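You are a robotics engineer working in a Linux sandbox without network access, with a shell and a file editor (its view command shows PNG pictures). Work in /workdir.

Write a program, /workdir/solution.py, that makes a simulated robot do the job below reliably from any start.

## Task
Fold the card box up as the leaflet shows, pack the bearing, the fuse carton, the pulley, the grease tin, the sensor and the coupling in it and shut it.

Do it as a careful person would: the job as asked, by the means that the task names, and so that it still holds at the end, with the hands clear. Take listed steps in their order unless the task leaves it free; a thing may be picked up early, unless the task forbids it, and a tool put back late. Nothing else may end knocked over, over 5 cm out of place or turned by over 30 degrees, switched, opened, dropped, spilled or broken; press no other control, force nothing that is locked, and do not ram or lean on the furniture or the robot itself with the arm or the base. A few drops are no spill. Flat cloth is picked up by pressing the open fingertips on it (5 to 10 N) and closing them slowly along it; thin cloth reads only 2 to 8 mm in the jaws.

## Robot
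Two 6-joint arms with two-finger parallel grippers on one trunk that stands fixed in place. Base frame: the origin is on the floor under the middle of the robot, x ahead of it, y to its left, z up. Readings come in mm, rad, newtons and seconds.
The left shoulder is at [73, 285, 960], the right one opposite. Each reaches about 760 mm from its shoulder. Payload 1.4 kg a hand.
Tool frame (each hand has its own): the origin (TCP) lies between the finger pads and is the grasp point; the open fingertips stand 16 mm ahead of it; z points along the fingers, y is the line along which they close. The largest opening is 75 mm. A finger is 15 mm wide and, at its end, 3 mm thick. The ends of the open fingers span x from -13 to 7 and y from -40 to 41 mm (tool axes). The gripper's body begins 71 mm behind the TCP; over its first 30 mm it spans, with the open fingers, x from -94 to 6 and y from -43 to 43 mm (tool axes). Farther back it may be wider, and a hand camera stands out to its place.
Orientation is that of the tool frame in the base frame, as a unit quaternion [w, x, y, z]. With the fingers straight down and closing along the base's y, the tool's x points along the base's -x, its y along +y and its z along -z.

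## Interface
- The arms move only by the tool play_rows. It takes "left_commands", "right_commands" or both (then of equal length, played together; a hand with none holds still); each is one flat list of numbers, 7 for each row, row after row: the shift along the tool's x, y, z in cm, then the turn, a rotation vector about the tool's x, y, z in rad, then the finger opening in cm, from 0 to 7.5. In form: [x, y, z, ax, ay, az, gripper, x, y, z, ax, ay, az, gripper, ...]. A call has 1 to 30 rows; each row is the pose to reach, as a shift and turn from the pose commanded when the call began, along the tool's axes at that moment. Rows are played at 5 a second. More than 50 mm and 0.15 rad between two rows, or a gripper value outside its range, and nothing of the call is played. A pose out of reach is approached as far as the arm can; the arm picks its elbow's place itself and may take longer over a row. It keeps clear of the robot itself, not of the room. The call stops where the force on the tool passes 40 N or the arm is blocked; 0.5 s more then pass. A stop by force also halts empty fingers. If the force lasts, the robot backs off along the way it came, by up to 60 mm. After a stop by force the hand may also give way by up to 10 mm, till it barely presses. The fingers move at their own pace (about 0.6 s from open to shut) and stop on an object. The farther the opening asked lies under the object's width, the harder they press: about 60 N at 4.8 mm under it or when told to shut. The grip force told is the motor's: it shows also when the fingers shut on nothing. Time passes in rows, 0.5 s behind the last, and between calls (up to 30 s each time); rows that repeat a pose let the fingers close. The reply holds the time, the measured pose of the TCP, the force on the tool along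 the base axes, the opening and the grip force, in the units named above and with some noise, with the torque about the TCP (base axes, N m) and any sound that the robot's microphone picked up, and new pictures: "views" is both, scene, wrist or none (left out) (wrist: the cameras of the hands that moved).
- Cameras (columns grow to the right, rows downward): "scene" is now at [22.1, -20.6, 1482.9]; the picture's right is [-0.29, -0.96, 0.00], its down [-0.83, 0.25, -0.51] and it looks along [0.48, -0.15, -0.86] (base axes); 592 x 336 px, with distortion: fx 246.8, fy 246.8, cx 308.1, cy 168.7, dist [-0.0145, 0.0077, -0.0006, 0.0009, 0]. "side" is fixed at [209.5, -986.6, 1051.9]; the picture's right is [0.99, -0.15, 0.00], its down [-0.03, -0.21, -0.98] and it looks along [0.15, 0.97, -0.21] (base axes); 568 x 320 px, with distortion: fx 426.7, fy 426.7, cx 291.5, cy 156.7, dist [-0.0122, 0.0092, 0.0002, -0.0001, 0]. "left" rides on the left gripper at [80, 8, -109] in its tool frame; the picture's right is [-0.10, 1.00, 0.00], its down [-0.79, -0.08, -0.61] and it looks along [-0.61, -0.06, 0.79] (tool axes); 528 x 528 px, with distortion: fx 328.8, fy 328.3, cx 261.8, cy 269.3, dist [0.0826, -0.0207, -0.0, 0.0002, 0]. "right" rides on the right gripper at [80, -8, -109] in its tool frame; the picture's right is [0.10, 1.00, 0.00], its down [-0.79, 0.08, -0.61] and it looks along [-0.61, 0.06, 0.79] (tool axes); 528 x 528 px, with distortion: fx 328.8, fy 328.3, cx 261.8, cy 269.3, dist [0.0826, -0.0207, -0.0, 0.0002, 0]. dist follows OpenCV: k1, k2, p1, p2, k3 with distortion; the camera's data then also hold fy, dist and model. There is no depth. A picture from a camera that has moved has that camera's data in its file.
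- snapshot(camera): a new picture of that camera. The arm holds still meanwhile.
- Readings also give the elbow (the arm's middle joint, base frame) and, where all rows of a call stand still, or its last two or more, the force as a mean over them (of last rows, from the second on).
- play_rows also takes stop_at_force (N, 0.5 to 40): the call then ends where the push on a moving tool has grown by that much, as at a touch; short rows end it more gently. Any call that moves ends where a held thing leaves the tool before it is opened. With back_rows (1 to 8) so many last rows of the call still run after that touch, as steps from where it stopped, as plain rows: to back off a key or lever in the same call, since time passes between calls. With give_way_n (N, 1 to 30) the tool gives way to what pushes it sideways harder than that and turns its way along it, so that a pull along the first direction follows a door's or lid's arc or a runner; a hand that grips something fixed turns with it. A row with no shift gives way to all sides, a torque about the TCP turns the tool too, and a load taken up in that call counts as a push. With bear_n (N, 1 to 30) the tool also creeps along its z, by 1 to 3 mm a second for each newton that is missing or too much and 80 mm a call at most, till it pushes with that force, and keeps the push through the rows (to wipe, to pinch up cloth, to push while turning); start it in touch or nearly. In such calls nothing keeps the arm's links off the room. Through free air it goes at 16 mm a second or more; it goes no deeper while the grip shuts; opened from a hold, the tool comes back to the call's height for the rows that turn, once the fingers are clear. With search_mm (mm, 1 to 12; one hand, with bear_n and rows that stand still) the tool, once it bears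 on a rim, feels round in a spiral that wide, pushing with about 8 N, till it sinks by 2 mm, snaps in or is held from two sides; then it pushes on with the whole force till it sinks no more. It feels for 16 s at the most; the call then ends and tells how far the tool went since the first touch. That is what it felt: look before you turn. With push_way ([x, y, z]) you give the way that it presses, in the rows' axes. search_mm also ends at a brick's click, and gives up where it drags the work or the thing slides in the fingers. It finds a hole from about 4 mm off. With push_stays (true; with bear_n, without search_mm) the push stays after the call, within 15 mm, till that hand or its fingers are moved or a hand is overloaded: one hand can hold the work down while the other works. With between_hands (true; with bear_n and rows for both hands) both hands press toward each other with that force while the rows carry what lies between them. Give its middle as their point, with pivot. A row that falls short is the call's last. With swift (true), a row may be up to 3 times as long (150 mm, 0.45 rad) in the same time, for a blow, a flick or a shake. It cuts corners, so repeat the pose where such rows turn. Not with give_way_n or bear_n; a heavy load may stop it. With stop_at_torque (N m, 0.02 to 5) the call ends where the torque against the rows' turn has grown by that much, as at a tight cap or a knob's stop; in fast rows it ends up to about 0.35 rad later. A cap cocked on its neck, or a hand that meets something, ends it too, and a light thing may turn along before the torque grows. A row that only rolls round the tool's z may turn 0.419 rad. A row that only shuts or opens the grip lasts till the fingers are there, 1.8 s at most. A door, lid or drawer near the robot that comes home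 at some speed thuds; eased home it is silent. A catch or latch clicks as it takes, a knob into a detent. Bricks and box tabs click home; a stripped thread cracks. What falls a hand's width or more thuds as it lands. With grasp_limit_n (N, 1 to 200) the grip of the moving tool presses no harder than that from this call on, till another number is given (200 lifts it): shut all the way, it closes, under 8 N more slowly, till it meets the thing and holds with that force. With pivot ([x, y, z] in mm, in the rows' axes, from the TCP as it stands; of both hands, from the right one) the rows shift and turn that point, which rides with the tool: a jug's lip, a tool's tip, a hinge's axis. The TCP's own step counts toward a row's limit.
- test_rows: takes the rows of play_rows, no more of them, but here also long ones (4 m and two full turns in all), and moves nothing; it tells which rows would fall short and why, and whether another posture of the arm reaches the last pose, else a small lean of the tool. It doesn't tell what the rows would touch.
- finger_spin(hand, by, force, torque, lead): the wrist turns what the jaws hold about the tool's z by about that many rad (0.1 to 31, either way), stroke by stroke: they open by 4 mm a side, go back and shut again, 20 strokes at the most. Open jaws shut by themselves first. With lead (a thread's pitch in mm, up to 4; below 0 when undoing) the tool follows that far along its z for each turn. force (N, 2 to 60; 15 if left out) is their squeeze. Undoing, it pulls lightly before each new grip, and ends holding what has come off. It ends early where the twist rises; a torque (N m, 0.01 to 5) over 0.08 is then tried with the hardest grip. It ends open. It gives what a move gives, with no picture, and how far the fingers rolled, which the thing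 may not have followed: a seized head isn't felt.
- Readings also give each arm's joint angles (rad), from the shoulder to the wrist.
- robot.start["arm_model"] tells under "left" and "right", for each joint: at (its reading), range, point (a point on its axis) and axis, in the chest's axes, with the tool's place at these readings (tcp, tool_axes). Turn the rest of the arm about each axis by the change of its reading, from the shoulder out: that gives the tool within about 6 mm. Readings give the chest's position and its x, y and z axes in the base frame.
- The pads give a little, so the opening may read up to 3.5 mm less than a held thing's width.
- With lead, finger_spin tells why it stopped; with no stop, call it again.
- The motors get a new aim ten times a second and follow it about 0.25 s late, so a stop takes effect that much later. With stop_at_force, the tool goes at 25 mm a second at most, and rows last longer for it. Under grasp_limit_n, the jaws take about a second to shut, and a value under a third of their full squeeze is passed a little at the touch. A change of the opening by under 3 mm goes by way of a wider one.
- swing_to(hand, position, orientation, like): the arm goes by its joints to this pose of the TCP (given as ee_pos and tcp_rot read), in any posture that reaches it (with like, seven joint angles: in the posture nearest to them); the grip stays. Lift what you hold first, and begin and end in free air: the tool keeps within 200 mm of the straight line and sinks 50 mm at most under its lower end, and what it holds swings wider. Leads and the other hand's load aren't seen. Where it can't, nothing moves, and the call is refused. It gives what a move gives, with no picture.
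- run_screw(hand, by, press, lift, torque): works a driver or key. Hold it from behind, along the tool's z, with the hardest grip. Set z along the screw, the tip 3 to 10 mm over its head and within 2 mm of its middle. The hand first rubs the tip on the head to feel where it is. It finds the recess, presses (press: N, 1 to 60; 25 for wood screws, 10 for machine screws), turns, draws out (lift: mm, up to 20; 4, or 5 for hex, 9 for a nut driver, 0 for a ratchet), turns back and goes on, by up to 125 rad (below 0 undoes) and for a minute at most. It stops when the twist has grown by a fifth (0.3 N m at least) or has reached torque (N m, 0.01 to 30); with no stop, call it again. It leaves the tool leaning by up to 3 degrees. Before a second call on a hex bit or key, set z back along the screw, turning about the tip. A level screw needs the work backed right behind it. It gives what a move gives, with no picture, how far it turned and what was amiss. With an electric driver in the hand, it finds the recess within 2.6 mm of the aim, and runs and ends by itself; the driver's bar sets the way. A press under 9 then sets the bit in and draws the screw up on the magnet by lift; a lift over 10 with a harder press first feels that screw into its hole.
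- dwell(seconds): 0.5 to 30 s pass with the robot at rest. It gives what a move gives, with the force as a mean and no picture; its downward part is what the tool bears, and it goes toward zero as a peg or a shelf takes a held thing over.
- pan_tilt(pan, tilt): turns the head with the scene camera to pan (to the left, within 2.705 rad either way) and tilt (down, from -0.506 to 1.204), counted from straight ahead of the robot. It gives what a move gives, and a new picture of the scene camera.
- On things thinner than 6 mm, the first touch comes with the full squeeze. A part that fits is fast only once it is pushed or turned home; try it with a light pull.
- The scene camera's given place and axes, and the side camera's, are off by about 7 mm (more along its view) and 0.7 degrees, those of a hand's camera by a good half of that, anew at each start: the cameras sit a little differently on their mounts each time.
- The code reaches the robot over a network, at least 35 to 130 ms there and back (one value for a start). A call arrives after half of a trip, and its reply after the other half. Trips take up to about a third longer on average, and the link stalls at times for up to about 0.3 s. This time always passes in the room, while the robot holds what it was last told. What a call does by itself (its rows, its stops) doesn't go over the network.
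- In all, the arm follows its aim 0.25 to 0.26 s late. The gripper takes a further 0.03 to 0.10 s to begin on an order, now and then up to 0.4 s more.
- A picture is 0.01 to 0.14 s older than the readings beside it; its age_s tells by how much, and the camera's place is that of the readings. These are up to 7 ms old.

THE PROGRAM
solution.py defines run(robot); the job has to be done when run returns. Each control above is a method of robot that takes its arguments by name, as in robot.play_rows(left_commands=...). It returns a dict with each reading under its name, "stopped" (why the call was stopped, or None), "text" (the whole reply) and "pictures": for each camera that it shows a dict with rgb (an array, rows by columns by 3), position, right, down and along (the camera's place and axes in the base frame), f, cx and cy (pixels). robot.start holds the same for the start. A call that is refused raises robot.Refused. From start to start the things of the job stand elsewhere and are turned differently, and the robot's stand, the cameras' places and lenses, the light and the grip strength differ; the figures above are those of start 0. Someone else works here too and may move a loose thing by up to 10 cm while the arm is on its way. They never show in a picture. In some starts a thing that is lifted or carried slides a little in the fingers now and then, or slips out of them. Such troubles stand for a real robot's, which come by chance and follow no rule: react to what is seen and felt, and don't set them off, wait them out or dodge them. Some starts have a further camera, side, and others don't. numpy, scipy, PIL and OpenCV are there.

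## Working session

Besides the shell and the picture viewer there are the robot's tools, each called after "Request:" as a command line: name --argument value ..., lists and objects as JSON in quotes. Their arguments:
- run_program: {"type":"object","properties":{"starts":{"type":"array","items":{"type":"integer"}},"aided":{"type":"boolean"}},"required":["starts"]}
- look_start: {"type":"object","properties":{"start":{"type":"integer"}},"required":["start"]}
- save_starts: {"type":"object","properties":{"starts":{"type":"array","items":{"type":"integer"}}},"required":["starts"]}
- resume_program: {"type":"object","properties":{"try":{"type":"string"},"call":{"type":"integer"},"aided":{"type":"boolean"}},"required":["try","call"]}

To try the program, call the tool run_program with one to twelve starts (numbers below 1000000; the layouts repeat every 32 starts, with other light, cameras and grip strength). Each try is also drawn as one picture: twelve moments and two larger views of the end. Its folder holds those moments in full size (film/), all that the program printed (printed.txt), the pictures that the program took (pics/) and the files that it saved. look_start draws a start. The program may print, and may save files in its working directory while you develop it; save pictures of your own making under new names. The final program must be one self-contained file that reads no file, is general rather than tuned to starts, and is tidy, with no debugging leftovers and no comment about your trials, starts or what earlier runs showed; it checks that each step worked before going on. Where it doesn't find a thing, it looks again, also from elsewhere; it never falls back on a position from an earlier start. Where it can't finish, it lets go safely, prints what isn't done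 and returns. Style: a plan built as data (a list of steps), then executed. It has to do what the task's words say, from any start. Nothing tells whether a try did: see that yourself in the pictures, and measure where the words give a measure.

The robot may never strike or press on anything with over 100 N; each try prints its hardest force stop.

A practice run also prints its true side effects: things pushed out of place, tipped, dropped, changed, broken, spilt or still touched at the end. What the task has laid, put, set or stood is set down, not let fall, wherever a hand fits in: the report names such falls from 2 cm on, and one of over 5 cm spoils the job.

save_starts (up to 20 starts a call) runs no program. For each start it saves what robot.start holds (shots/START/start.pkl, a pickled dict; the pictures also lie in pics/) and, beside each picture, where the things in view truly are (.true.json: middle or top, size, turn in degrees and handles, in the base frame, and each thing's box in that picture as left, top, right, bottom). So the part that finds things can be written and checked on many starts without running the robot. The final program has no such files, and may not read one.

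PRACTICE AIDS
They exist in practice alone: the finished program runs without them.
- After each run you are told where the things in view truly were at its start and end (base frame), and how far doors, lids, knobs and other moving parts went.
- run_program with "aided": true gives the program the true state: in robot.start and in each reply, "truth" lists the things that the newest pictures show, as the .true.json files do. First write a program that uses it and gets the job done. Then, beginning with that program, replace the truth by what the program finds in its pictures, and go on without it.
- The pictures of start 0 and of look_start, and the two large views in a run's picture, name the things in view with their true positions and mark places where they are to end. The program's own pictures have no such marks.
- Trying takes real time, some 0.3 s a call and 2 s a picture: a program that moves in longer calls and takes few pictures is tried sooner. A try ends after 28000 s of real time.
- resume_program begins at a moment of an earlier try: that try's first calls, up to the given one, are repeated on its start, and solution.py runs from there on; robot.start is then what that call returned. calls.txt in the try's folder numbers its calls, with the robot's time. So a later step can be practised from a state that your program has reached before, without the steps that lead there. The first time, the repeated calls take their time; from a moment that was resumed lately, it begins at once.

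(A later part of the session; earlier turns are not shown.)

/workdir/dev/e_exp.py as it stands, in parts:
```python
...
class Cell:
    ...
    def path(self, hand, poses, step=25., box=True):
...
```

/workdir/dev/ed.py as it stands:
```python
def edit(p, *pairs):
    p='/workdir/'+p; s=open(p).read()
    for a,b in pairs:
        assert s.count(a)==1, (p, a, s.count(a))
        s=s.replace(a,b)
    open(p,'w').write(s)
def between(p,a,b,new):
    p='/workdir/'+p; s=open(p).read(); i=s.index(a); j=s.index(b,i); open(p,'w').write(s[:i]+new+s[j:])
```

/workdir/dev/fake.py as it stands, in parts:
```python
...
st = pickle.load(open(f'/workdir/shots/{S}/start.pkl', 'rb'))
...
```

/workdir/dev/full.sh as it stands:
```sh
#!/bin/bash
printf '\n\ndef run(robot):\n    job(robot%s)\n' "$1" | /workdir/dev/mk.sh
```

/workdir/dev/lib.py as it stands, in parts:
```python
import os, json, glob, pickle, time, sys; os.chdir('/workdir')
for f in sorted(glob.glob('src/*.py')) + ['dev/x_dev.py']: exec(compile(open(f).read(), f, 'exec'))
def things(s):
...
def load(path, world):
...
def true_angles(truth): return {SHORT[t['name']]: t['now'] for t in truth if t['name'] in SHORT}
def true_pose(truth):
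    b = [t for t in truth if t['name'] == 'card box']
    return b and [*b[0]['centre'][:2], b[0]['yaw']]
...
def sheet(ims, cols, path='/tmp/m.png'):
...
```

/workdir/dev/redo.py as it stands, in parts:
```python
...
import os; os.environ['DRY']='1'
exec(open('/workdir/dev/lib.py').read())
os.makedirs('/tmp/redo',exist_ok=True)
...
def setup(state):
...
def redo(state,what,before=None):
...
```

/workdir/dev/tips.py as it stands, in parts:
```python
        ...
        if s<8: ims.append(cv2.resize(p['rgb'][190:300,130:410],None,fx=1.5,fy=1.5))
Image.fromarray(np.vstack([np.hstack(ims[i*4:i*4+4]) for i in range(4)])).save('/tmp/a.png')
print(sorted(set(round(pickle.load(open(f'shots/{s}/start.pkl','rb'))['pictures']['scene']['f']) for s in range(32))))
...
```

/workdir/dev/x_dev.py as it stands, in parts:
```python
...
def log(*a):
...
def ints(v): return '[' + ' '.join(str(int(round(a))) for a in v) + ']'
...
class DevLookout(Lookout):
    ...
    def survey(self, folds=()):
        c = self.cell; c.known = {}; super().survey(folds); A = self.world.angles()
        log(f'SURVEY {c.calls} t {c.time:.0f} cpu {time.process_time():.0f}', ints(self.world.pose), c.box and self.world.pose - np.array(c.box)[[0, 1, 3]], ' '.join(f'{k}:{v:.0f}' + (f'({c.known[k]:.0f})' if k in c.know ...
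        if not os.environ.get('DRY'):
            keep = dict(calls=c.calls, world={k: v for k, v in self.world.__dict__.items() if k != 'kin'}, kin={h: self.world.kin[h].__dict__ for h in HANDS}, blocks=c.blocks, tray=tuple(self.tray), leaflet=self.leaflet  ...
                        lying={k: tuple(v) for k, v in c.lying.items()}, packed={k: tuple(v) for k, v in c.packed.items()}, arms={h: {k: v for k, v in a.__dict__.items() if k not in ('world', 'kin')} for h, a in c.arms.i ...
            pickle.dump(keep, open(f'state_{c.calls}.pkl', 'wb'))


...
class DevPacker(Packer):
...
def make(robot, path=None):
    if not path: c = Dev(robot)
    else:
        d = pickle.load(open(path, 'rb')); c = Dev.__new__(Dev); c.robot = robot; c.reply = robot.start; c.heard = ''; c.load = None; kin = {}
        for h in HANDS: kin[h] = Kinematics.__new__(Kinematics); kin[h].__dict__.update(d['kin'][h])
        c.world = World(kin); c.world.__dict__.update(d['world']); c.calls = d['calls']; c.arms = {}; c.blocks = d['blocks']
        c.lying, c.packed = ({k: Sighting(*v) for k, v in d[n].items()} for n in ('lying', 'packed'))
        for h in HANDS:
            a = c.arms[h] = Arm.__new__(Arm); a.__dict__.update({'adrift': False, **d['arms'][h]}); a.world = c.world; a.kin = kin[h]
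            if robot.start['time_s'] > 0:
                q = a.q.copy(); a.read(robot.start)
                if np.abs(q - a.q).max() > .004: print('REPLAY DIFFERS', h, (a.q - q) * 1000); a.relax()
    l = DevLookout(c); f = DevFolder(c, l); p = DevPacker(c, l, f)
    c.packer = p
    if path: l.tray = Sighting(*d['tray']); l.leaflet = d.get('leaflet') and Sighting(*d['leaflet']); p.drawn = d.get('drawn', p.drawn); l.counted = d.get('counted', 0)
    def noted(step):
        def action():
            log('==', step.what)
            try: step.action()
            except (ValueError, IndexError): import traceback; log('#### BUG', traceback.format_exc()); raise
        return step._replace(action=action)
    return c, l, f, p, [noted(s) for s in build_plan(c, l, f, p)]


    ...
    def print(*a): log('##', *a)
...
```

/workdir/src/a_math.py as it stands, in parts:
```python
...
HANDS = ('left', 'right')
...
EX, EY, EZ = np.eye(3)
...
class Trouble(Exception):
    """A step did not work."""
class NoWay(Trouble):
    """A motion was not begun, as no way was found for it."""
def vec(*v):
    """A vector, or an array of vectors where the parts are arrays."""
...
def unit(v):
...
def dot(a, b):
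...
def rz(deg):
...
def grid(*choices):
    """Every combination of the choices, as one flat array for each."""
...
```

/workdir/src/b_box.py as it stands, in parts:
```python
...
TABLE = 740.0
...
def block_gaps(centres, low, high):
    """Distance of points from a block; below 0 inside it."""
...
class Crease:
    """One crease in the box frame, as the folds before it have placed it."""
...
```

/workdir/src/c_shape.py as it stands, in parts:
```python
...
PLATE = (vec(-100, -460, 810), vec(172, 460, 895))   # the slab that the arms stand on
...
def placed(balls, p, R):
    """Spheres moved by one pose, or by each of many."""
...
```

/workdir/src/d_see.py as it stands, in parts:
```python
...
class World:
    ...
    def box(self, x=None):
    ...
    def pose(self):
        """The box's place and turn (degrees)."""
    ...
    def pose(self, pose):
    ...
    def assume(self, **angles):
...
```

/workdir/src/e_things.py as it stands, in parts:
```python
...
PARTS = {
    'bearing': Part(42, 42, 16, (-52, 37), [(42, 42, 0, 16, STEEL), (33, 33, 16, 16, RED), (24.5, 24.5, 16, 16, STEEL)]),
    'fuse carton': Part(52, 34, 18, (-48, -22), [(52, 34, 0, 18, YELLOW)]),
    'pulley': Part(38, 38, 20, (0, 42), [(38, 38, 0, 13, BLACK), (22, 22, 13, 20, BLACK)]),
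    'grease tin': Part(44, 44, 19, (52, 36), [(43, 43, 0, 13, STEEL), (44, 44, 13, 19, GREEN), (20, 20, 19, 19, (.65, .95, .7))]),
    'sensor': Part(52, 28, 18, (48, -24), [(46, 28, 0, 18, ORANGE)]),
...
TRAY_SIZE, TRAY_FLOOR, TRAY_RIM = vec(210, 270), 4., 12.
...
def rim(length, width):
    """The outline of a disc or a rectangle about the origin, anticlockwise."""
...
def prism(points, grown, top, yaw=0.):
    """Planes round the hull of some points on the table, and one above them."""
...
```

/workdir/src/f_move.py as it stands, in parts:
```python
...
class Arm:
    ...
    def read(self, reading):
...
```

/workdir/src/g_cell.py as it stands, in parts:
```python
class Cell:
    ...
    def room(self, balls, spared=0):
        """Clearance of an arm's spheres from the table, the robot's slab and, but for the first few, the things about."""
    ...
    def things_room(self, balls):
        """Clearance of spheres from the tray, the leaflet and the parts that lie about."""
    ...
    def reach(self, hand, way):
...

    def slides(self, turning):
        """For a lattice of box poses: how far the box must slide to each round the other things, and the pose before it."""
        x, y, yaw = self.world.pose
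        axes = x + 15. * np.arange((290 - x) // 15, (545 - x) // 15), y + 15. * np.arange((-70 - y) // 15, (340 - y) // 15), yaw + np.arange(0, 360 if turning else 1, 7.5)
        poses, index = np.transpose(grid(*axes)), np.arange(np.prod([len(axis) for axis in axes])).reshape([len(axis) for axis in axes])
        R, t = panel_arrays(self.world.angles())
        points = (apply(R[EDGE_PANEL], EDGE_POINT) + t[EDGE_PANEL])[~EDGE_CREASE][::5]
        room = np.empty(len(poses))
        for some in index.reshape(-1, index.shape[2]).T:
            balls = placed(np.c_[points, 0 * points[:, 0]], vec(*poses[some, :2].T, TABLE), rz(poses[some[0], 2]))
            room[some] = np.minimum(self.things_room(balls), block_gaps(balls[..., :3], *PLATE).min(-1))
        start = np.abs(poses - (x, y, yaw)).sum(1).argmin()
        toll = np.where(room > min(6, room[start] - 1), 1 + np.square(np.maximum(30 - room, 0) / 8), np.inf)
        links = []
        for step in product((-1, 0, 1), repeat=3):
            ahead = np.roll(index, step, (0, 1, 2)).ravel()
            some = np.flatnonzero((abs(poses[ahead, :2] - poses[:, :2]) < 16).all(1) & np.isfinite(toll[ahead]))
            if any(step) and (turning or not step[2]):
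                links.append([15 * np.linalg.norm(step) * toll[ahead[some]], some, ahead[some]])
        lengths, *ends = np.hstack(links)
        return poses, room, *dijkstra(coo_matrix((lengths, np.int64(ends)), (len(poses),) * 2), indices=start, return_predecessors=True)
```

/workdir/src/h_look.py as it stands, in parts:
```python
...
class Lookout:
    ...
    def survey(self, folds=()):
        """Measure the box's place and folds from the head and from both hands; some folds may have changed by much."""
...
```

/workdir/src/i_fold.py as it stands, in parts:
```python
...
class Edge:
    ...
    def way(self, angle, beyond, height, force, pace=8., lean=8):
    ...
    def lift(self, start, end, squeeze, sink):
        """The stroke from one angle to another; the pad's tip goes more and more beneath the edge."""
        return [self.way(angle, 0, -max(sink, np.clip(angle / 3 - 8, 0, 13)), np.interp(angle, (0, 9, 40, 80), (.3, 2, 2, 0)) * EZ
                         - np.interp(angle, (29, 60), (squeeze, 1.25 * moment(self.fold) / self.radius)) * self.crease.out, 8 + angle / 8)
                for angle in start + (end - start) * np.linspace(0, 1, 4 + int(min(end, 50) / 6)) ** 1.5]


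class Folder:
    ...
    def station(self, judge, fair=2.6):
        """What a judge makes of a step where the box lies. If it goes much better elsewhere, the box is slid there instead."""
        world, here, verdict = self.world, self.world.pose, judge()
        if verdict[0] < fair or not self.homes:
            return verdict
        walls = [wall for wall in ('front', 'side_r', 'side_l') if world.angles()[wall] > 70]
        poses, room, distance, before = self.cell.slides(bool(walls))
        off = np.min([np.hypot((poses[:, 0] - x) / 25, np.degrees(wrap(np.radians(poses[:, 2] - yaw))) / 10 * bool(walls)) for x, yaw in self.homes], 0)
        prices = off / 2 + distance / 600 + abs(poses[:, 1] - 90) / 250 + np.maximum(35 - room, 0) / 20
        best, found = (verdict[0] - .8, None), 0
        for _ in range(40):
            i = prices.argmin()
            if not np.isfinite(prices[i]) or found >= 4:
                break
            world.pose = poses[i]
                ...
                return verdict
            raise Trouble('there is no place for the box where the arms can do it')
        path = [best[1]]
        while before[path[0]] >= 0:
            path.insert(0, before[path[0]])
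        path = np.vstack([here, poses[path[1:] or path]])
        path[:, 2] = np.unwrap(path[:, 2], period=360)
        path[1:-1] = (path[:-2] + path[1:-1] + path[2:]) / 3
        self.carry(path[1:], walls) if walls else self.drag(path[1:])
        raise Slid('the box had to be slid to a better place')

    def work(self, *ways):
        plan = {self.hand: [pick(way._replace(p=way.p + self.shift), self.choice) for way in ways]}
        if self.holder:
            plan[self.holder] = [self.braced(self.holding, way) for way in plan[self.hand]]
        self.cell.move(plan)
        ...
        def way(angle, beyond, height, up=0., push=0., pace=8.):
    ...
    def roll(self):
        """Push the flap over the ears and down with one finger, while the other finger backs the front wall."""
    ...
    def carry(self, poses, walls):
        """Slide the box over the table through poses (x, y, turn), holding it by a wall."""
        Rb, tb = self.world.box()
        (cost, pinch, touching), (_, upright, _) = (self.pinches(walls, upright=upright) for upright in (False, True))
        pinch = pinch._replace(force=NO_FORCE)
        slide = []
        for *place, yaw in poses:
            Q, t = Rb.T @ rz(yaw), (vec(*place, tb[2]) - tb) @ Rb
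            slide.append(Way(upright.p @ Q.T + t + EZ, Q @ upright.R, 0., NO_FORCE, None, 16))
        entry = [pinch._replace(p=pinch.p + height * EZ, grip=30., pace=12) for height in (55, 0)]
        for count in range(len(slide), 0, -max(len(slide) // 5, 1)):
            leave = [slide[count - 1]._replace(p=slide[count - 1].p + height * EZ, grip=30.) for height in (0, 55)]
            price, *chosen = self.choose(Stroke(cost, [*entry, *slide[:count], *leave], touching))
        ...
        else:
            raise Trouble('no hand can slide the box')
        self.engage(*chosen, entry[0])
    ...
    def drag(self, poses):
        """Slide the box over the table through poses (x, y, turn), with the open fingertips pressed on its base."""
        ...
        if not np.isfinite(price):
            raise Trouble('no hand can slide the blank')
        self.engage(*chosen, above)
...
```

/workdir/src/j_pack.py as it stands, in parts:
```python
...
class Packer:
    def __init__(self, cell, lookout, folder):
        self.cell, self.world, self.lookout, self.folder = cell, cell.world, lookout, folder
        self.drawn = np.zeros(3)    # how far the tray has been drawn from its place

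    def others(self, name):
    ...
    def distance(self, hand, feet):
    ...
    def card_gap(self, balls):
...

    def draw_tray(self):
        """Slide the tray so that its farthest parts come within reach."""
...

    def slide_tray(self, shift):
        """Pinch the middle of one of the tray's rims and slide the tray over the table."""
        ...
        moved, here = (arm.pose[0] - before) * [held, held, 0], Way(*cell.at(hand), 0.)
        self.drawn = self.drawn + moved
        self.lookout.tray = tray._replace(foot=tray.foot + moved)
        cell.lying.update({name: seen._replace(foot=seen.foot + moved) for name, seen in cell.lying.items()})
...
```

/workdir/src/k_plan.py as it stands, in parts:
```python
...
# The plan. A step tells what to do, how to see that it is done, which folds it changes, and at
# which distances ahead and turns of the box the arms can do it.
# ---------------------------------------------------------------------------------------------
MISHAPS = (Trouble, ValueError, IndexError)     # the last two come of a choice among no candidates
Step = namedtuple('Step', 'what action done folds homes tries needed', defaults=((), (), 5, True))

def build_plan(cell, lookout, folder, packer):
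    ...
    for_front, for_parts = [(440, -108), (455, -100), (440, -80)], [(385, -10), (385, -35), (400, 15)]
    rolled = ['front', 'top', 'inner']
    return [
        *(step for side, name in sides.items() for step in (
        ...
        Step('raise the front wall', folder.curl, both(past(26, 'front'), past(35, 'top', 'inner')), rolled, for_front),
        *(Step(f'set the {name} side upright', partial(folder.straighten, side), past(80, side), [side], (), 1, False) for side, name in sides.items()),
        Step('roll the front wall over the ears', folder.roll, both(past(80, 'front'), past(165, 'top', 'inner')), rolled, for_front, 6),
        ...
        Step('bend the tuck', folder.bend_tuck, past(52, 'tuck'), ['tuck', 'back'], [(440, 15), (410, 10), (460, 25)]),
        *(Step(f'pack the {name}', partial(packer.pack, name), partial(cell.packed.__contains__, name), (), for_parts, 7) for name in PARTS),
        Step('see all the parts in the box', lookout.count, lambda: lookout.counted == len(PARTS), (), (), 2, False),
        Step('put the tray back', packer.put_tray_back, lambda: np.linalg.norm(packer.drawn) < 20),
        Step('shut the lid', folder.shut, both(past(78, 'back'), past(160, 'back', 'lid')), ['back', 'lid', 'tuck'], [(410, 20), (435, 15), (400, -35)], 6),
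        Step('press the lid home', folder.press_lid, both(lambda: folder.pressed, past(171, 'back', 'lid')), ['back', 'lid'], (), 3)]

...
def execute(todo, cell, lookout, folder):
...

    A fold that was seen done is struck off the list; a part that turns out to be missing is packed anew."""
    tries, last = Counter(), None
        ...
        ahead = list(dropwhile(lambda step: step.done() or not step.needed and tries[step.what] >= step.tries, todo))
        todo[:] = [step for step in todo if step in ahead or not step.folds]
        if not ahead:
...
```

```bash
cd /workdir && cat > dev/t14.py <<'EOF'
exec(open('/workdir/dev/lib.py').read())
ims=[]
for s in (18,0,21,28,17,4):
    im=np.array(Image.open(f'shots/{s}/pics/000_scene.png' if os.path.exists(f'shots/{s}/pics/000_scene.png') else glob.glob(f'shots/{s}/pics/*scene.png')[0]).convert('RGB')); cv2.putText(im,str(s),(5,20),0,.7,(255,0,0),2); ims.append(im)
sheet(ims,2,'/tmp/a.png')
G = {n: vec(a, b, 0) for n, (a, b) in zip(PARTS, [(-45, -80), (45, -80), (-45, 0), (45, 0), (-45, 80), (45, 80)])}
for s in range(32):
    T=things(s); N=[n for n in PARTS if n in T]
    if len(N)<2 or 'card box' not in T: print(s,'?',end='; '); continue
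    P=np.array([vec(*T[n]['centre'][:2],0) for n in N]); Q=np.array([G[n] for n in N])
    yaw=min(np.arange(0,360,1.),key=lambda a:np.var(P-Q@rz(a).T,0).sum()); mid=(P-Q@rz(yaw).T).mean(0)
    C=mid+rim(*TRAY_SIZE)@rz(yaw).T; b=T['card box']
    print(s,'box',ints([*b['centre'][:2],b['yaw']]),'tray',ints(mid[:2]),'top',ints(C[C[:,1].argmax(),:2]),end='; ' if s%2==0 else '\n')
EOF
python3 dev/t14.py
```

```text
0 box [368 74 -23] tray [434 -300] top [332 -164]; 1 box [307 73 -76] tray [403 -270] top [282 -150]
2 box [349 152 -64] tray [398 -189] top [266 -79]; 3 box [377 257 -95] tray [538 -157] top [443 -15]
4 box [292 209 -93] tray [523 -92] top [390 16]; 5 box [449 126 -83] tray [612 -280] top [595 -110]
6 box [456 82 -58] tray [490 -264] top [457 -96]; 7 box [281 185 -93] tray [491 -207] top [573 -57]
8 box [371 305 -108] tray [526 -154] top [550 15]; 9 box [392 70 -114] tray [408 -336] top [444 -168]
10 box [406 299 -120] tray [475 -163] top [571 -21]; 11 box [377 146 -114] tray [425 -182] top [327 -42]
12 box [390 109 -87] tray [556 -165] top [448 -32]; 13 box [387 190 -108] tray [486 -230] top [613 -116]
14 box [403 52 -73] tray [624 -238] top [573 -74]; 15 box [307 58 -91] tray [354 -216] top [244 -85]
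16 box [341 71 -79] tray [451 -218] top [349 -81]; 17 box [461 240 -78] tray [592 -37] top [675 112]
18 box [415 20 25] tray [389 -368] top [336 -205]; 19 box [334 281 -94] tray [413 -112] top [496 38]
20 box [413 164 -97] tray [655 -172] top [786 -62]; 21 box [318 272 41] tray [426 -182] top [420 -11]
22 box [414 91 -117] tray [519 -304] top [648 -192]; 23 box [336 -28 -91] tray [426 -339] top [519 -195]
24 box [433 96 -75] tray [530 -244] top [427 -108]; 25 box [427 244 -104] tray [416 -120] top [440 50]
26 box [399 119 -96] tray [527 -200] top [544 -30]; 27 box [395 205 -90] tray [365 -199] top [361 -28]
28 box [348 103 36] tray [430 -312] top [444 -142]; 29 box [396 257 -90] tray [442 -150] top [369 5]
30 box [422 59 -92] tray [494 -259] top [409 -111]; 31 box [316 230 -113] tray [409 -144] top [448 22]
```

View /tmp/a.png

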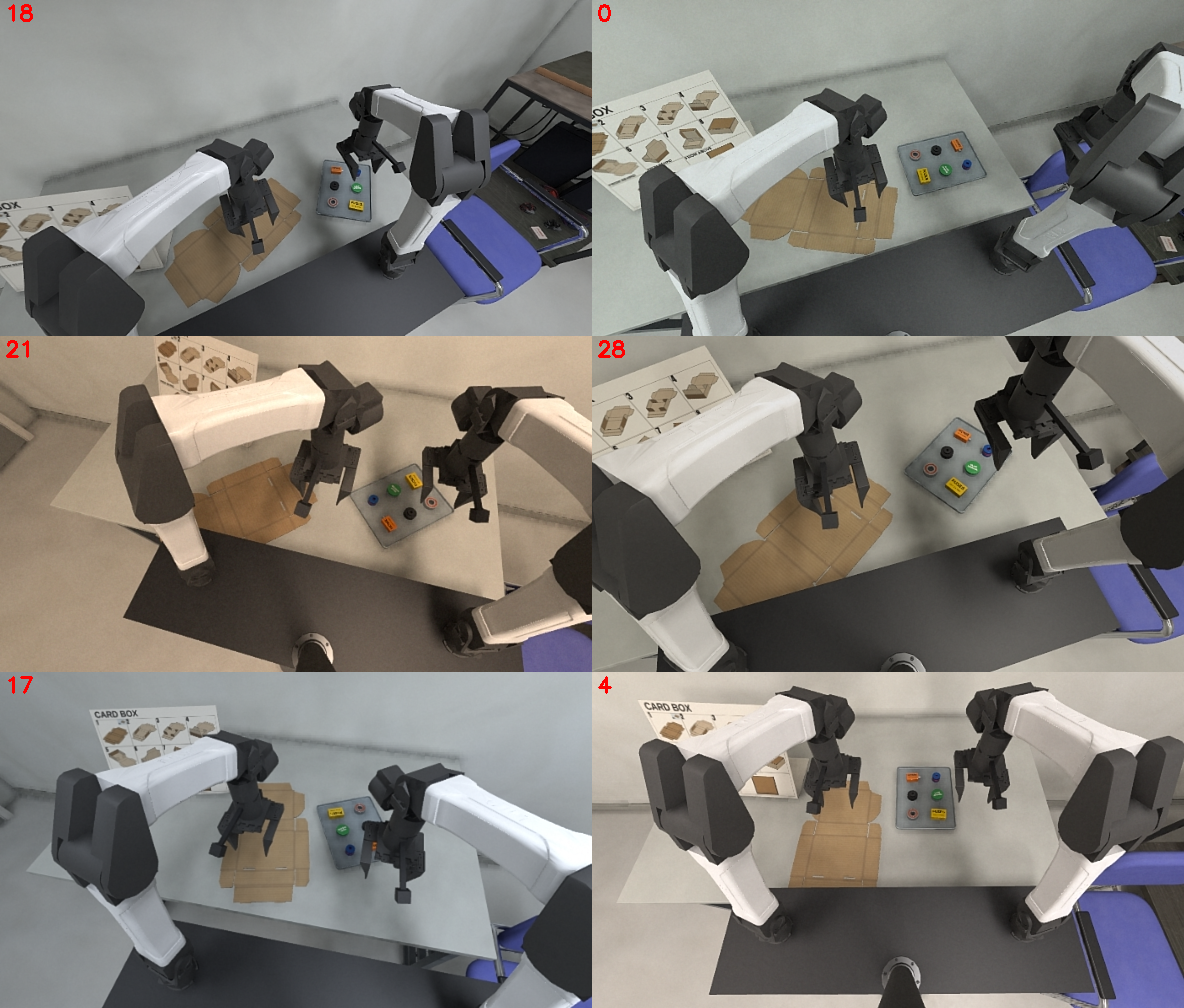

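```bash
cd /workdir && cat > /tmp/e4.py <<'EOF'
from ed import *
P='src/j_pack.py'
edit(P,("        self.drawn = np.zeros(3)    # how far the tray has been drawn from its place\n","        self.home = None    # where the tray stood before it was slid\n"),
("        self.drawn = self.drawn + moved\n",""))
between(P,"    def draw_tray(self):","    def slide_tray(self",'''    def tray_corners(self):
        tray = self.lookout.tray
        return tray.foot + rim(*TRAY_SIZE) @ rz(tray.yaw).T + TRAY_RIM / 2 * EZ

    def tray_aside(self):
        """Whether the tray leaves room for folding the box."""
        return not self.lookout.tray or self.tray_corners()[:, 1].max() < 25

    def tray_home(self):
        return self.home is None or np.linalg.norm(self.lookout.tray.foot - self.home) < 20

    def tray_free(self, shifts):
        """Whether the tray would pass the box on each of some shifts."""
        corners = self.tray_corners()
        outline = np.vstack(np.linspace(corners, np.roll(corners, 1, 0), 14))
        return np.min([self.card_gap(placed(np.c_[outline, 0 * outline[:, 0]], share * shifts, np.eye(3))) for share in (.3, .6, 1)], 0) > 15

    def draw_tray(self):
        """Slide the tray out of the box's way, and so that its farthest parts come within reach."""
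        shifts = vec(*grid(range(-130, 1, 10), range(-195, 91, 15)), 0)
        feet = np.array([self.lookout.tray.foot, *(seen.foot for seen in self.cell.lying.values())]) + shifts[:, None]
        far = np.maximum(np.min([self.distance(hand, feet) for hand in HANDS], 0).max(1) - 570, 0)
        crowding = np.maximum(self.tray_corners()[:, 1].max() + shifts[:, 1] + 50, 0)
        cost = np.where(self.tray_free(shifts), np.linalg.norm(shifts, axis=1) + 3 * far + 2 * crowding, np.inf)
        if np.linalg.norm(shifts[cost.argmin()]) < 15 or np.isinf(cost.min()):
            raise Trouble('no hand can take it')
        self.home = self.lookout.tray.foot if self.home is None else self.home
        self.slide_tray(shifts[cost.argmin()])

    def put_tray_back(self):
        shift = self.home - self.lookout.tray.foot
        self.cell.blocks["tray's way"] = prism(np.vstack([self.tray_corners(), self.tray_corners() + shift]), 2, TABLE + TRAY_RIM)
        try:
            self.folder.station(lambda: (0 if self.tray_free(shift) else np.inf,))
        finally:
            del self.cell.blocks["tray's way"]
        self.slide_tray(shift)

''')
edit('src/g_cell.py',
("    def slides(self, turning):\n        \"\"\"For a lattice of box poses: how far the box must slide to each round the other things, and the pose before it.\"\"\"\n        x, y, yaw = self.world.pose\n",
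 "    def slides(self, walls):\n        \"\"\"For a lattice of box poses: how far the box must slide to each round the other things, and the pose before it.\n\n        It can be turned only where one of its standing walls is within reach.\"\"\"\n        (x, y, yaw), turning = self.world.pose, bool(walls)\n"),
("        links = []\n","""        if walls:
            stretch = np.min([self.stretch(hand, wall, poses) for hand in HANDS for wall in walls], 0)
            toll[stretch > max(520, stretch[start])] = np.inf
        links = []
"""),
("    def slides(self, walls):",'''    def stretch(self, hand, wall, poses):
        """How far an arm must reach to pinch a wall, for each of some box poses; the hand can lean along the wall."""
        crease, R = Crease(wall, {}), rz(poses[:, 2])
        out = poses[:, :2] + (R @ crease.origin - self.world.kin[hand].foot)[:, :2]
        return np.linalg.norm(out, axis=1) - 130 * np.square(dot(unit(out), (R @ crease.along)[:, :2]))

    def slides(self, walls):'''))
edit('src/i_fold.py',("self.cell.slides(bool(walls))","self.cell.slides(walls)"))
K='src/k_plan.py'
edit(K,("'what action done folds homes tries needed', defaults=((), (), 5, True))","'what action done folds homes tries needed stays', defaults=((), (), 5, True, True))"),
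("# which distances ahead and turns of the box the arms can do it.\n","# which distances ahead and turns of the box the arms can do it; then how often to try it, whether\n# the job needs it, and whether it stays done once it has been seen done.\n"),
("    return [\n        *(step for side","    return [\n        Step('draw the tray aside', packer.draw_tray, packer.tray_aside, tries=2, needed=False),\n        *(step for side"),
("[side], (), 1, False) for side","[side], tries=1, needed=False) for side"),
("(), for_parts, 7) for name","(), for_parts, 7, stays=False) for name"),
("len(PARTS), (), (), 2, False),","len(PARTS), tries=2, needed=False, stays=False),"),
("lambda: np.linalg.norm(packer.drawn) < 20),","packer.tray_home, homes=for_lid, stays=False),"),
("[(410, 20), (435, 15), (400, -35)], 6),","for_lid, 6),"),
("['back', 'lid'], (), 3)]","['back', 'lid'], tries=3)]"),
("    rolled = ['front', 'top', 'inner']\n","    for_lid, rolled = [(410, 20), (435, 15), (400, -35)], ['front', 'top', 'inner']\n"),
("step in ahead or not step.folds]","step in ahead or not step.stays]"),
("A fold that was seen done is struck off the list; a part that turns out to be missing is packed anew.","Steps that stay done are struck off the list; a part that turns out to be missing is packed anew."))
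edit('dev/x_dev.py',("drawn=c.packer.drawn,","home=c.packer.home,"),("p.drawn = d.get('drawn', p.drawn);","p.home = d.get('home');"))
EOF
PYTHONPATH=dev python3 /tmp/e4.py; dev/full.sh; (dev/dry.sh 17 25 > /tmp/dryA.txt &  dev/dry.sh 18 21 > /tmp/dryB.txt; wait); cat /tmp/dryA.txt /tmp/dryB.txt; for s in 17 25 18 21; do echo "-- $s"; python3 - $s <<'EOF'
import re,sys
L=open(f'/tmp/dry{sys.argv[1]}/log.txt').read().split('== ')[1:]
print('; '.join(b.split('\n')[0].replace('the ','')[:22]+' '+' '.join(re.findall(r'station (\[[^]]*\]\S+)',b))+''.join(' SLID' if 'slid to' in m else ' #'+m for m in re.findall(r'## [^:]*: (.*)',b)) for b in L))
EOF
done
```

```text
17: DONE 609 1411.5 cpu 164.71173334121704 
25: DONE 561 1301.1 cpu 162.59999299049377 
18: DONE 596 1416.5 cpu 170.69302535057068 
21: FAILED could not lift the left side 173 350.1 cpu 83.08064842224121 
-- 17
draw tray aside ; lift right side [461 240 -78]inf SLID; lift right side [401 90 -78]2.2; raise right side [401 90 -78]0.7; lift left side [401 90 -78]2.3; raise left side [401 90 -78]0.7; fold back right ear in [401 90 -78]inf SLID; fold back right ear in [356 165 -108]1.6; fold front right ear i [356 165 -108]inf SLID; fold front right ear i [401 135 -93]1.8; fold front left ear in [401 135 -93]3.6 SLID; fold front left ear in [431 105 -86]2.5; fold back left ear in [431 105 -86]2.0; crease front wall [431 105 -86]0.3; raise front wall [431 105 -86]3.0; roll front wall over e [431 105 -86]3.4; raise back wall [431 105 -86]inf SLID; raise back wall [446 90 -48]0.4; bend right wing [446 90 -48]inf SLID; bend right wing [476 90 64]0.7; bend left wing [476 90 64]inf SLID; bend left wing [476 90 124]0.4; bend tuck [476 90 124]inf SLID; bend tuck [416 90 12]1.2; pack bearing [416 90 12]4.7 SLID; pack bearing [386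 90 -33]3.0; pack fuse carton [386 90 -33]3.0; pack pulley [386 90 -33]3.0; pack grease tin [386 90 -33]4.1; pack sensor [386 90 -33]1.6; pack coupling [386 90 -33]1.6; see all parts in box ; put tray back [386 90 -33]inf SLID; put tray back [401 180 -33]0.0; shut lid [401 180 -33]1.2; press lid home [401 180 -33]0.2
-- 25
draw tray aside ; lift right side [427 244 -104]inf SLID; lift right side [397 139 -104]3.7; raise right side [397 139 -104]0.8; lift left side [397 139 -104]3.0; raise left side [397 139 -104]1.1; fold back right ear in [397 139 -104]1.9; fold front right ear i [397 139 -104]inf SLID; fold front right ear i [427 94 -89]1.6; fold front left ear in [427 94 -89]2.9; fold back left ear in [427 94 -89]2.2; crease front wall [427 94 -89]0.4; raise front wall [427 94 -89]3.0; roll front wall over e [427 94 -89]3.3 SLID; roll front wall over e [442 94 -112]2.4; raise back wall [442 94 -112]0.4; bend right wing [442 94 -112]inf SLID; bend right wing [487 139 166]0.5; bend left wing [487 139 166]1.5; bend tuck [487 139 166]inf SLID; bend tuck [412 94 9]1.2; pack bearing [412 94 9]3.7; pack fuse carton [412 94 9]3.2; pack pulley [412 94 9]2.7; pack grease tin [412 94 9]2.6; pack sensor [412 94 9]1.7; pack coupling [412 94 9]1.2; see all parts in box ; put tray back [412 94 9]inf SLID; put tray back [412 154 16]0.0; shut lid [412 154 16]1.1; press lid home [412 154 16]0.2
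-- 18
lift right side [415 20 25]2.9; raise right side [415 20 25]2.1; lift left side [415 20 25]4.0 SLID; lift left side [340 -20 -57]2.8; raise left side [340 -20 -57]1.4; fold back right ear in [340 -20 -57]2.0; fold front right ear i [340 -20 -57]inf SLID; fold front right ear i [400 85 -95]1.7; fold front left ear in [400 85 -95]2.9; fold back left ear in [400 85 -95]4.1 SLID; fold back left ear in [400 40 -95]2.5; crease front wall [400 40 -95]inf SLID; crease front wall [445 85 -110]0.2; raise front wall [445 85 -110]2.9; roll front wall over e [445 85 -110]2.4; raise back wall [445 85 -110]0.4; bend right wing [445 85 -110]inf SLID; bend right wing [490 130 167]0.5; bend left wing [490 130 167]inf SLID; bend left wing [475 85 123]0.4; bend tuck [475 85 123]inf SLID; bend tuck [415 -20 10]2.3; pack bearing [415 -20 10]2.6; pack fuse carton [415 -20 10]2.6; pack pulley [415 -20 10]2.6; pack grease tin [415 -20 10]2.6; pack sensor [415 -20 10]1.7; pack coupling [415 -20 10]1.2; see all parts in box ; shut lid [415 -20 10]3.3 SLID; shut lid [400 25 -35]1.2 #no free way for the left hand; shut lid [400 25 -35]1.7; press lid home [400 25 -35]0.2
-- 21
lift right side [318 272 41]4.1 SLID; lift right side [378 197 41]2.4; raise right side [378 197 41]inf SLID; raise right side [348 212 41]2.3; lift left side [348 212 41]4.8 SLID; lift left side [303 257 166]7.4 #no hand can slide the box; lift left side [303 257 166]7.4 #no hand can slide the box; lift left side [303 257 166]7.4 #no hand can slide the box; lift left side [303 257 166]7.4 #no hand can slide the box; lift left side [303 257 166]7.4 #no hand can slide the box; lift left side [303 257 166]7.4 #no hand can slide the box; lift left side [303 257 166]7.4 #no hand can slide the box
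```

```bash
cd /workdir && cat > /tmp/e5.py <<'EOF'
from ed import *
P='src/j_pack.py'
between(P,"    def tray_aside(self):","    def tray_home",'''    def crowding(self):
        """How far the tray reaches into the room for folding the box; a blank that lies across needs more, to be turned."""
        return self.tray_corners()[:, 1].max() - (25 if abs(self.world.pose[2] + 90) < 55 else -150)

    def tray_aside(self):
        return not self.lookout.tray or self.crowding() < 0

''')
edit(P,('''    def draw_tray(self):
        """Slide the tray out of the box's way, and so that its farthest parts come within reach."""''','''    def draw_tray(self, aside=False):
        """Slide the tray so that its farthest parts come within reach, and if asked, out of the box's way."""'''),
("crowding = np.maximum(self.tray_corners()[:, 1].max() + shifts[:, 1] + 50, 0)","crowding = aside * np.maximum(self.crowding() + shifts[:, 1] + 70, 0)"))
edit('src/k_plan.py',("packer.draw_tray, packer.tray_aside","partial(packer.draw_tray, aside=True), packer.tray_aside"))
edit('src/g_cell.py',("            room[some] = np.minimum(self.things_room(balls), block_gaps(balls[..., :3], *PLATE).min(-1))\n",
"            beneath = np.interp(balls[..., 0].min(-1), (30, 60, 200), (0, 8, 40))\n            room[some] = np.min([self.things_room(balls), block_gaps(balls[..., :3], *PLATE).min(-1), beneath], 0)\n"))
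edit('src/i_fold.py',("""        self.carry(path[1:], walls) if walls else self.drag(path[1:])
""","""        try:
            self.carry(path[1:], walls) if walls else self.drag(path[1:])
        except NoWay:
            if np.isfinite(verdict[0]):
                return verdict
            raise
"""),("raise Trouble('no hand can slide the box')","raise NoWay('no hand can slide the box')"),("raise Trouble('no hand can slide the blank')","raise NoWay('no hand can slide the blank')"))
EOF
PYTHONPATH=dev python3 /tmp/e5.py; dev/full.sh; cat > dev/ds.py <<'EOF'
import re,sys
for s in sys.argv[1:]:
    L=open(f'/tmp/dry{s}/log.txt' if s.isdigit() else s).read().split('== ')[1:]; out=[]
    for b in L:
        name=b.split('\n')[0].replace('the ','')[:18]; st=re.findall(r'station (\[[^]]*\])(\S+)',b); m=re.findall(r'## [^:]*: (.*)',b)
        if any('slid to' in x for x in m): out.append('>'); continue
        out.append(name+' '+(st[0][0] if st and out and out[-1]=='>' else '')+(st[0][1] if st else '')+''.join(' #'+x for x in m)+';')
    print(s,':',' '.join(out))
EOF
(dev/dry.sh 21 > /tmp/dryA.txt &  dev/dry.sh 28 > /tmp/dryB.txt; wait); cat /tmp/dryA.txt /tmp/dryB.txt; python3 dev/ds.py 21 28
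```

```text
21: DONE 583 1370.2 cpu 107.08911061286926 
28: DONE 589 1364.1 cpu 147.1273226737976 
21 : draw tray aside ; > lift right side [423 92 41]2.3; raise right side 2.0; lift left side 2.9; raise left side 1.3; > fold back right ea [393 47 -94]1.2; fold front right e 1.6; fold front left ea 2.5; fold back left ear 2.5; > crease front wall [438 92 -109]0.3; raise front wall 2.5; roll front wall ov 2.4; raise back wall 0.4; > bend right wing [483 92 168]0.6; > bend left wing [453 92 139]0.4; > bend tuck [408 92 11]1.2; > pack bearing [378 92 -34]2.6; pack fuse carton 2.6; pack pulley 2.6; pack grease tin 2.8; pack sensor 1.3; pack coupling 1.4; see all parts in b ; > put tray back [408 107 18]0.0; shut lid 1.3; press lid home 0.2;
28 : draw tray aside ; lift right side 2.0; raise right side 1.2; > lift left side [378 88 -76]2.3; raise left side 0.6; > fold back right ea [378 88 -106]1.3; > fold front right e [393 88 -92]1.6; fold front left ea 2.9; fold back left ear 2.6; > crease front wall [453 88 -99]0.3; raise front wall 2.7; roll front wall ov 3.2; > raise back wall [423 88 -122]0.3; > bend right wing [483 88 164]0.6; bend left wing 1.1; > bend tuck [438 88 14]1.8; > pack bearing [378 88 -32]2.3; pack fuse carton 2.3; pack pulley 2.3; pack grease tin 2.3; pack sensor 1.3; pack coupling 1.4; see all parts in b ; put tray back 0.0; shut lid 1.2; press lid home 0.2;
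```

```bash
cd /workdir && cat > dev/t15.py <<'EOF'
exec(open('/workdir/dev/redo.py').read())
VERB=True
def resurvey(run,state,files,folds,before):
    c,l,f,p,plan=setup(f'{run}/state_{state}.pkl'); before(c); files=list(files); c.park=lambda *h:None; c.wait=lambda s:None
    def picture(camera):
        k=[x for x in files if camera in x][0]; pic=load(f'runs/{run}/{k}.pkl',c.world); c.known={**c.known,**true_angles(pic.truth)}
        if true_pose(pic.truth): a,b,y=true_pose(pic.truth); c.box=[a,b,0,y,0]
        return pic
    l.picture=picture; l.inspect=lambda hand,folds:[picture(hand)] if any(hand in x for x in files) else []
    l.survey(folds)
if __name__=='__main__':
    shut=lambda c:c.world.assume(back=88, lid=91, tuck=88, wing_r=90, wing_l=90, ear_br=90, ear_bl=90)
    F=['back','lid','tuck']
    resurvey('075_start41',599,['p624_scene','p626_left','p629_right'],F,shut)
    resurvey('075_start58',633,['p662_scene'],F,shut)
    resurvey('075_start32',629,['p652_scene','p654_left','p657_right'],F,shut)
    resurvey('075_start39',677,['p703_scene','p705_left','p708_right'],F,shut)
EOF
time python3 dev/t15.py; python3 dev/t10.py | head -8; cp -r src old/src_077
```

```text
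SURVEY 599 t 0 cpu 6 [388 102 -33] [ 7.8  3.3 -0.3] ear_br:89 ear_bl:87(87) back:54 lid:37(50) wing_r:89(94) wing_l:84(89) tuck:97(49) lying 0 packed 6
SURVEY 633 t 0 cpu 12 [373 33 -20] [ 1.8 -0.6 -0.5] ear_br:82 ear_bl:81 back:36 lid:14(22) wing_r:91 wing_l:75(90) tuck:76(54) lying 0 packed 6
SURVEY 629 t 0 cpu 17 [381 89 -33] [ 3.4  3.3 -0. ] ear_br:90 ear_bl:90(89) back:88(88) lid:88(94) wing_r:90 wing_l:90(93) tuck:74(85) lying 0 packed 6
SURVEY 677 t 0 cpu 22 [420 127 20] [ 9.   3.5 -0.1] ear_br:90(90) ear_bl:90(89) back:89(87) lid:85(87) wing_r:90 wing_l:90(92) tuck:112(91) lying 0 packed 6
37/p555_scene bear 0.87>0.87 r0.27 | fuse 0.97>0.97 r0.71 | pull 0.98>0.98 r0.38 | grea 0.92>0.92 r0.03 | sens 0.93>0.93 r0.65 | coup 0.92>0.92 r0.02
37/p557_right bear 0.89>0.89 r0.18 | fuse 0.11>0.11 r0.11 | pull 0.83>0.83 r0.15 | grea 0.00>0.00 r0.00 | sens 0.00>0.00 r0.01 | coup 0.00>0.00 r0.00
37/p559_right bear 0.34>0.86 r0.19 | fuse 0.59>0.59 r0.38 | pull 0.94>0.94 r0.15 | grea 0.00>0.00 r0.00 | sens 0.00>0.00 r0.00 | coup 0.00>0.00 r0.00
37/p561_scene bear 0.18>0.72 r0.39 | fuse 0.97>0.97 r0.68 | pull 0.97>0.97 r0.37 | grea 0.92>0.92 r0.03 | sens 0.93>0.93 r0.65 | coup 0.92>0.92 r0.04
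37/p566_right bear 0.00>0.00 r0.00 | fuse 0.00>0.00 r0.00 | pull 0.00>0.00 r0.00 | grea 0.00>0.00 r0.00 | sens 0.00>0.00 r0.00 | coup 0.00>0.00 r0.00
52/p521_right bear 0.87>0.87 r0.21 | fuse 0.94>0.94 r0.57 | pull 0.05>0.05 r0.02 | grea 0.05>0.05 r0.15 | sens 0.00>0.00 r0.00 | coup 0.00>0.00 r0.00
52/p531_scene bear 0.26>0.52 r0.13 | fuse 0.72>0.72 r0.63 | pull 0.98>0.98 r0.24 | grea 0.93>0.93 r0.02 | sens 0.92>0.92 r0.63 | coup 0.89>0.89 r0.01
52/p536_right bear 0.26>0.44 r0.15 | fuse 0.77>0.77 r0.51 | pull 0.95>0.95 r0.15 | grea 0.93>0.93 r0.00 | sens 0.62>0.62 r0.41 | coup 0.91>0.91 r0.06
real	0m18.884s
user	0m20.369s
sys	0m1.739s
```

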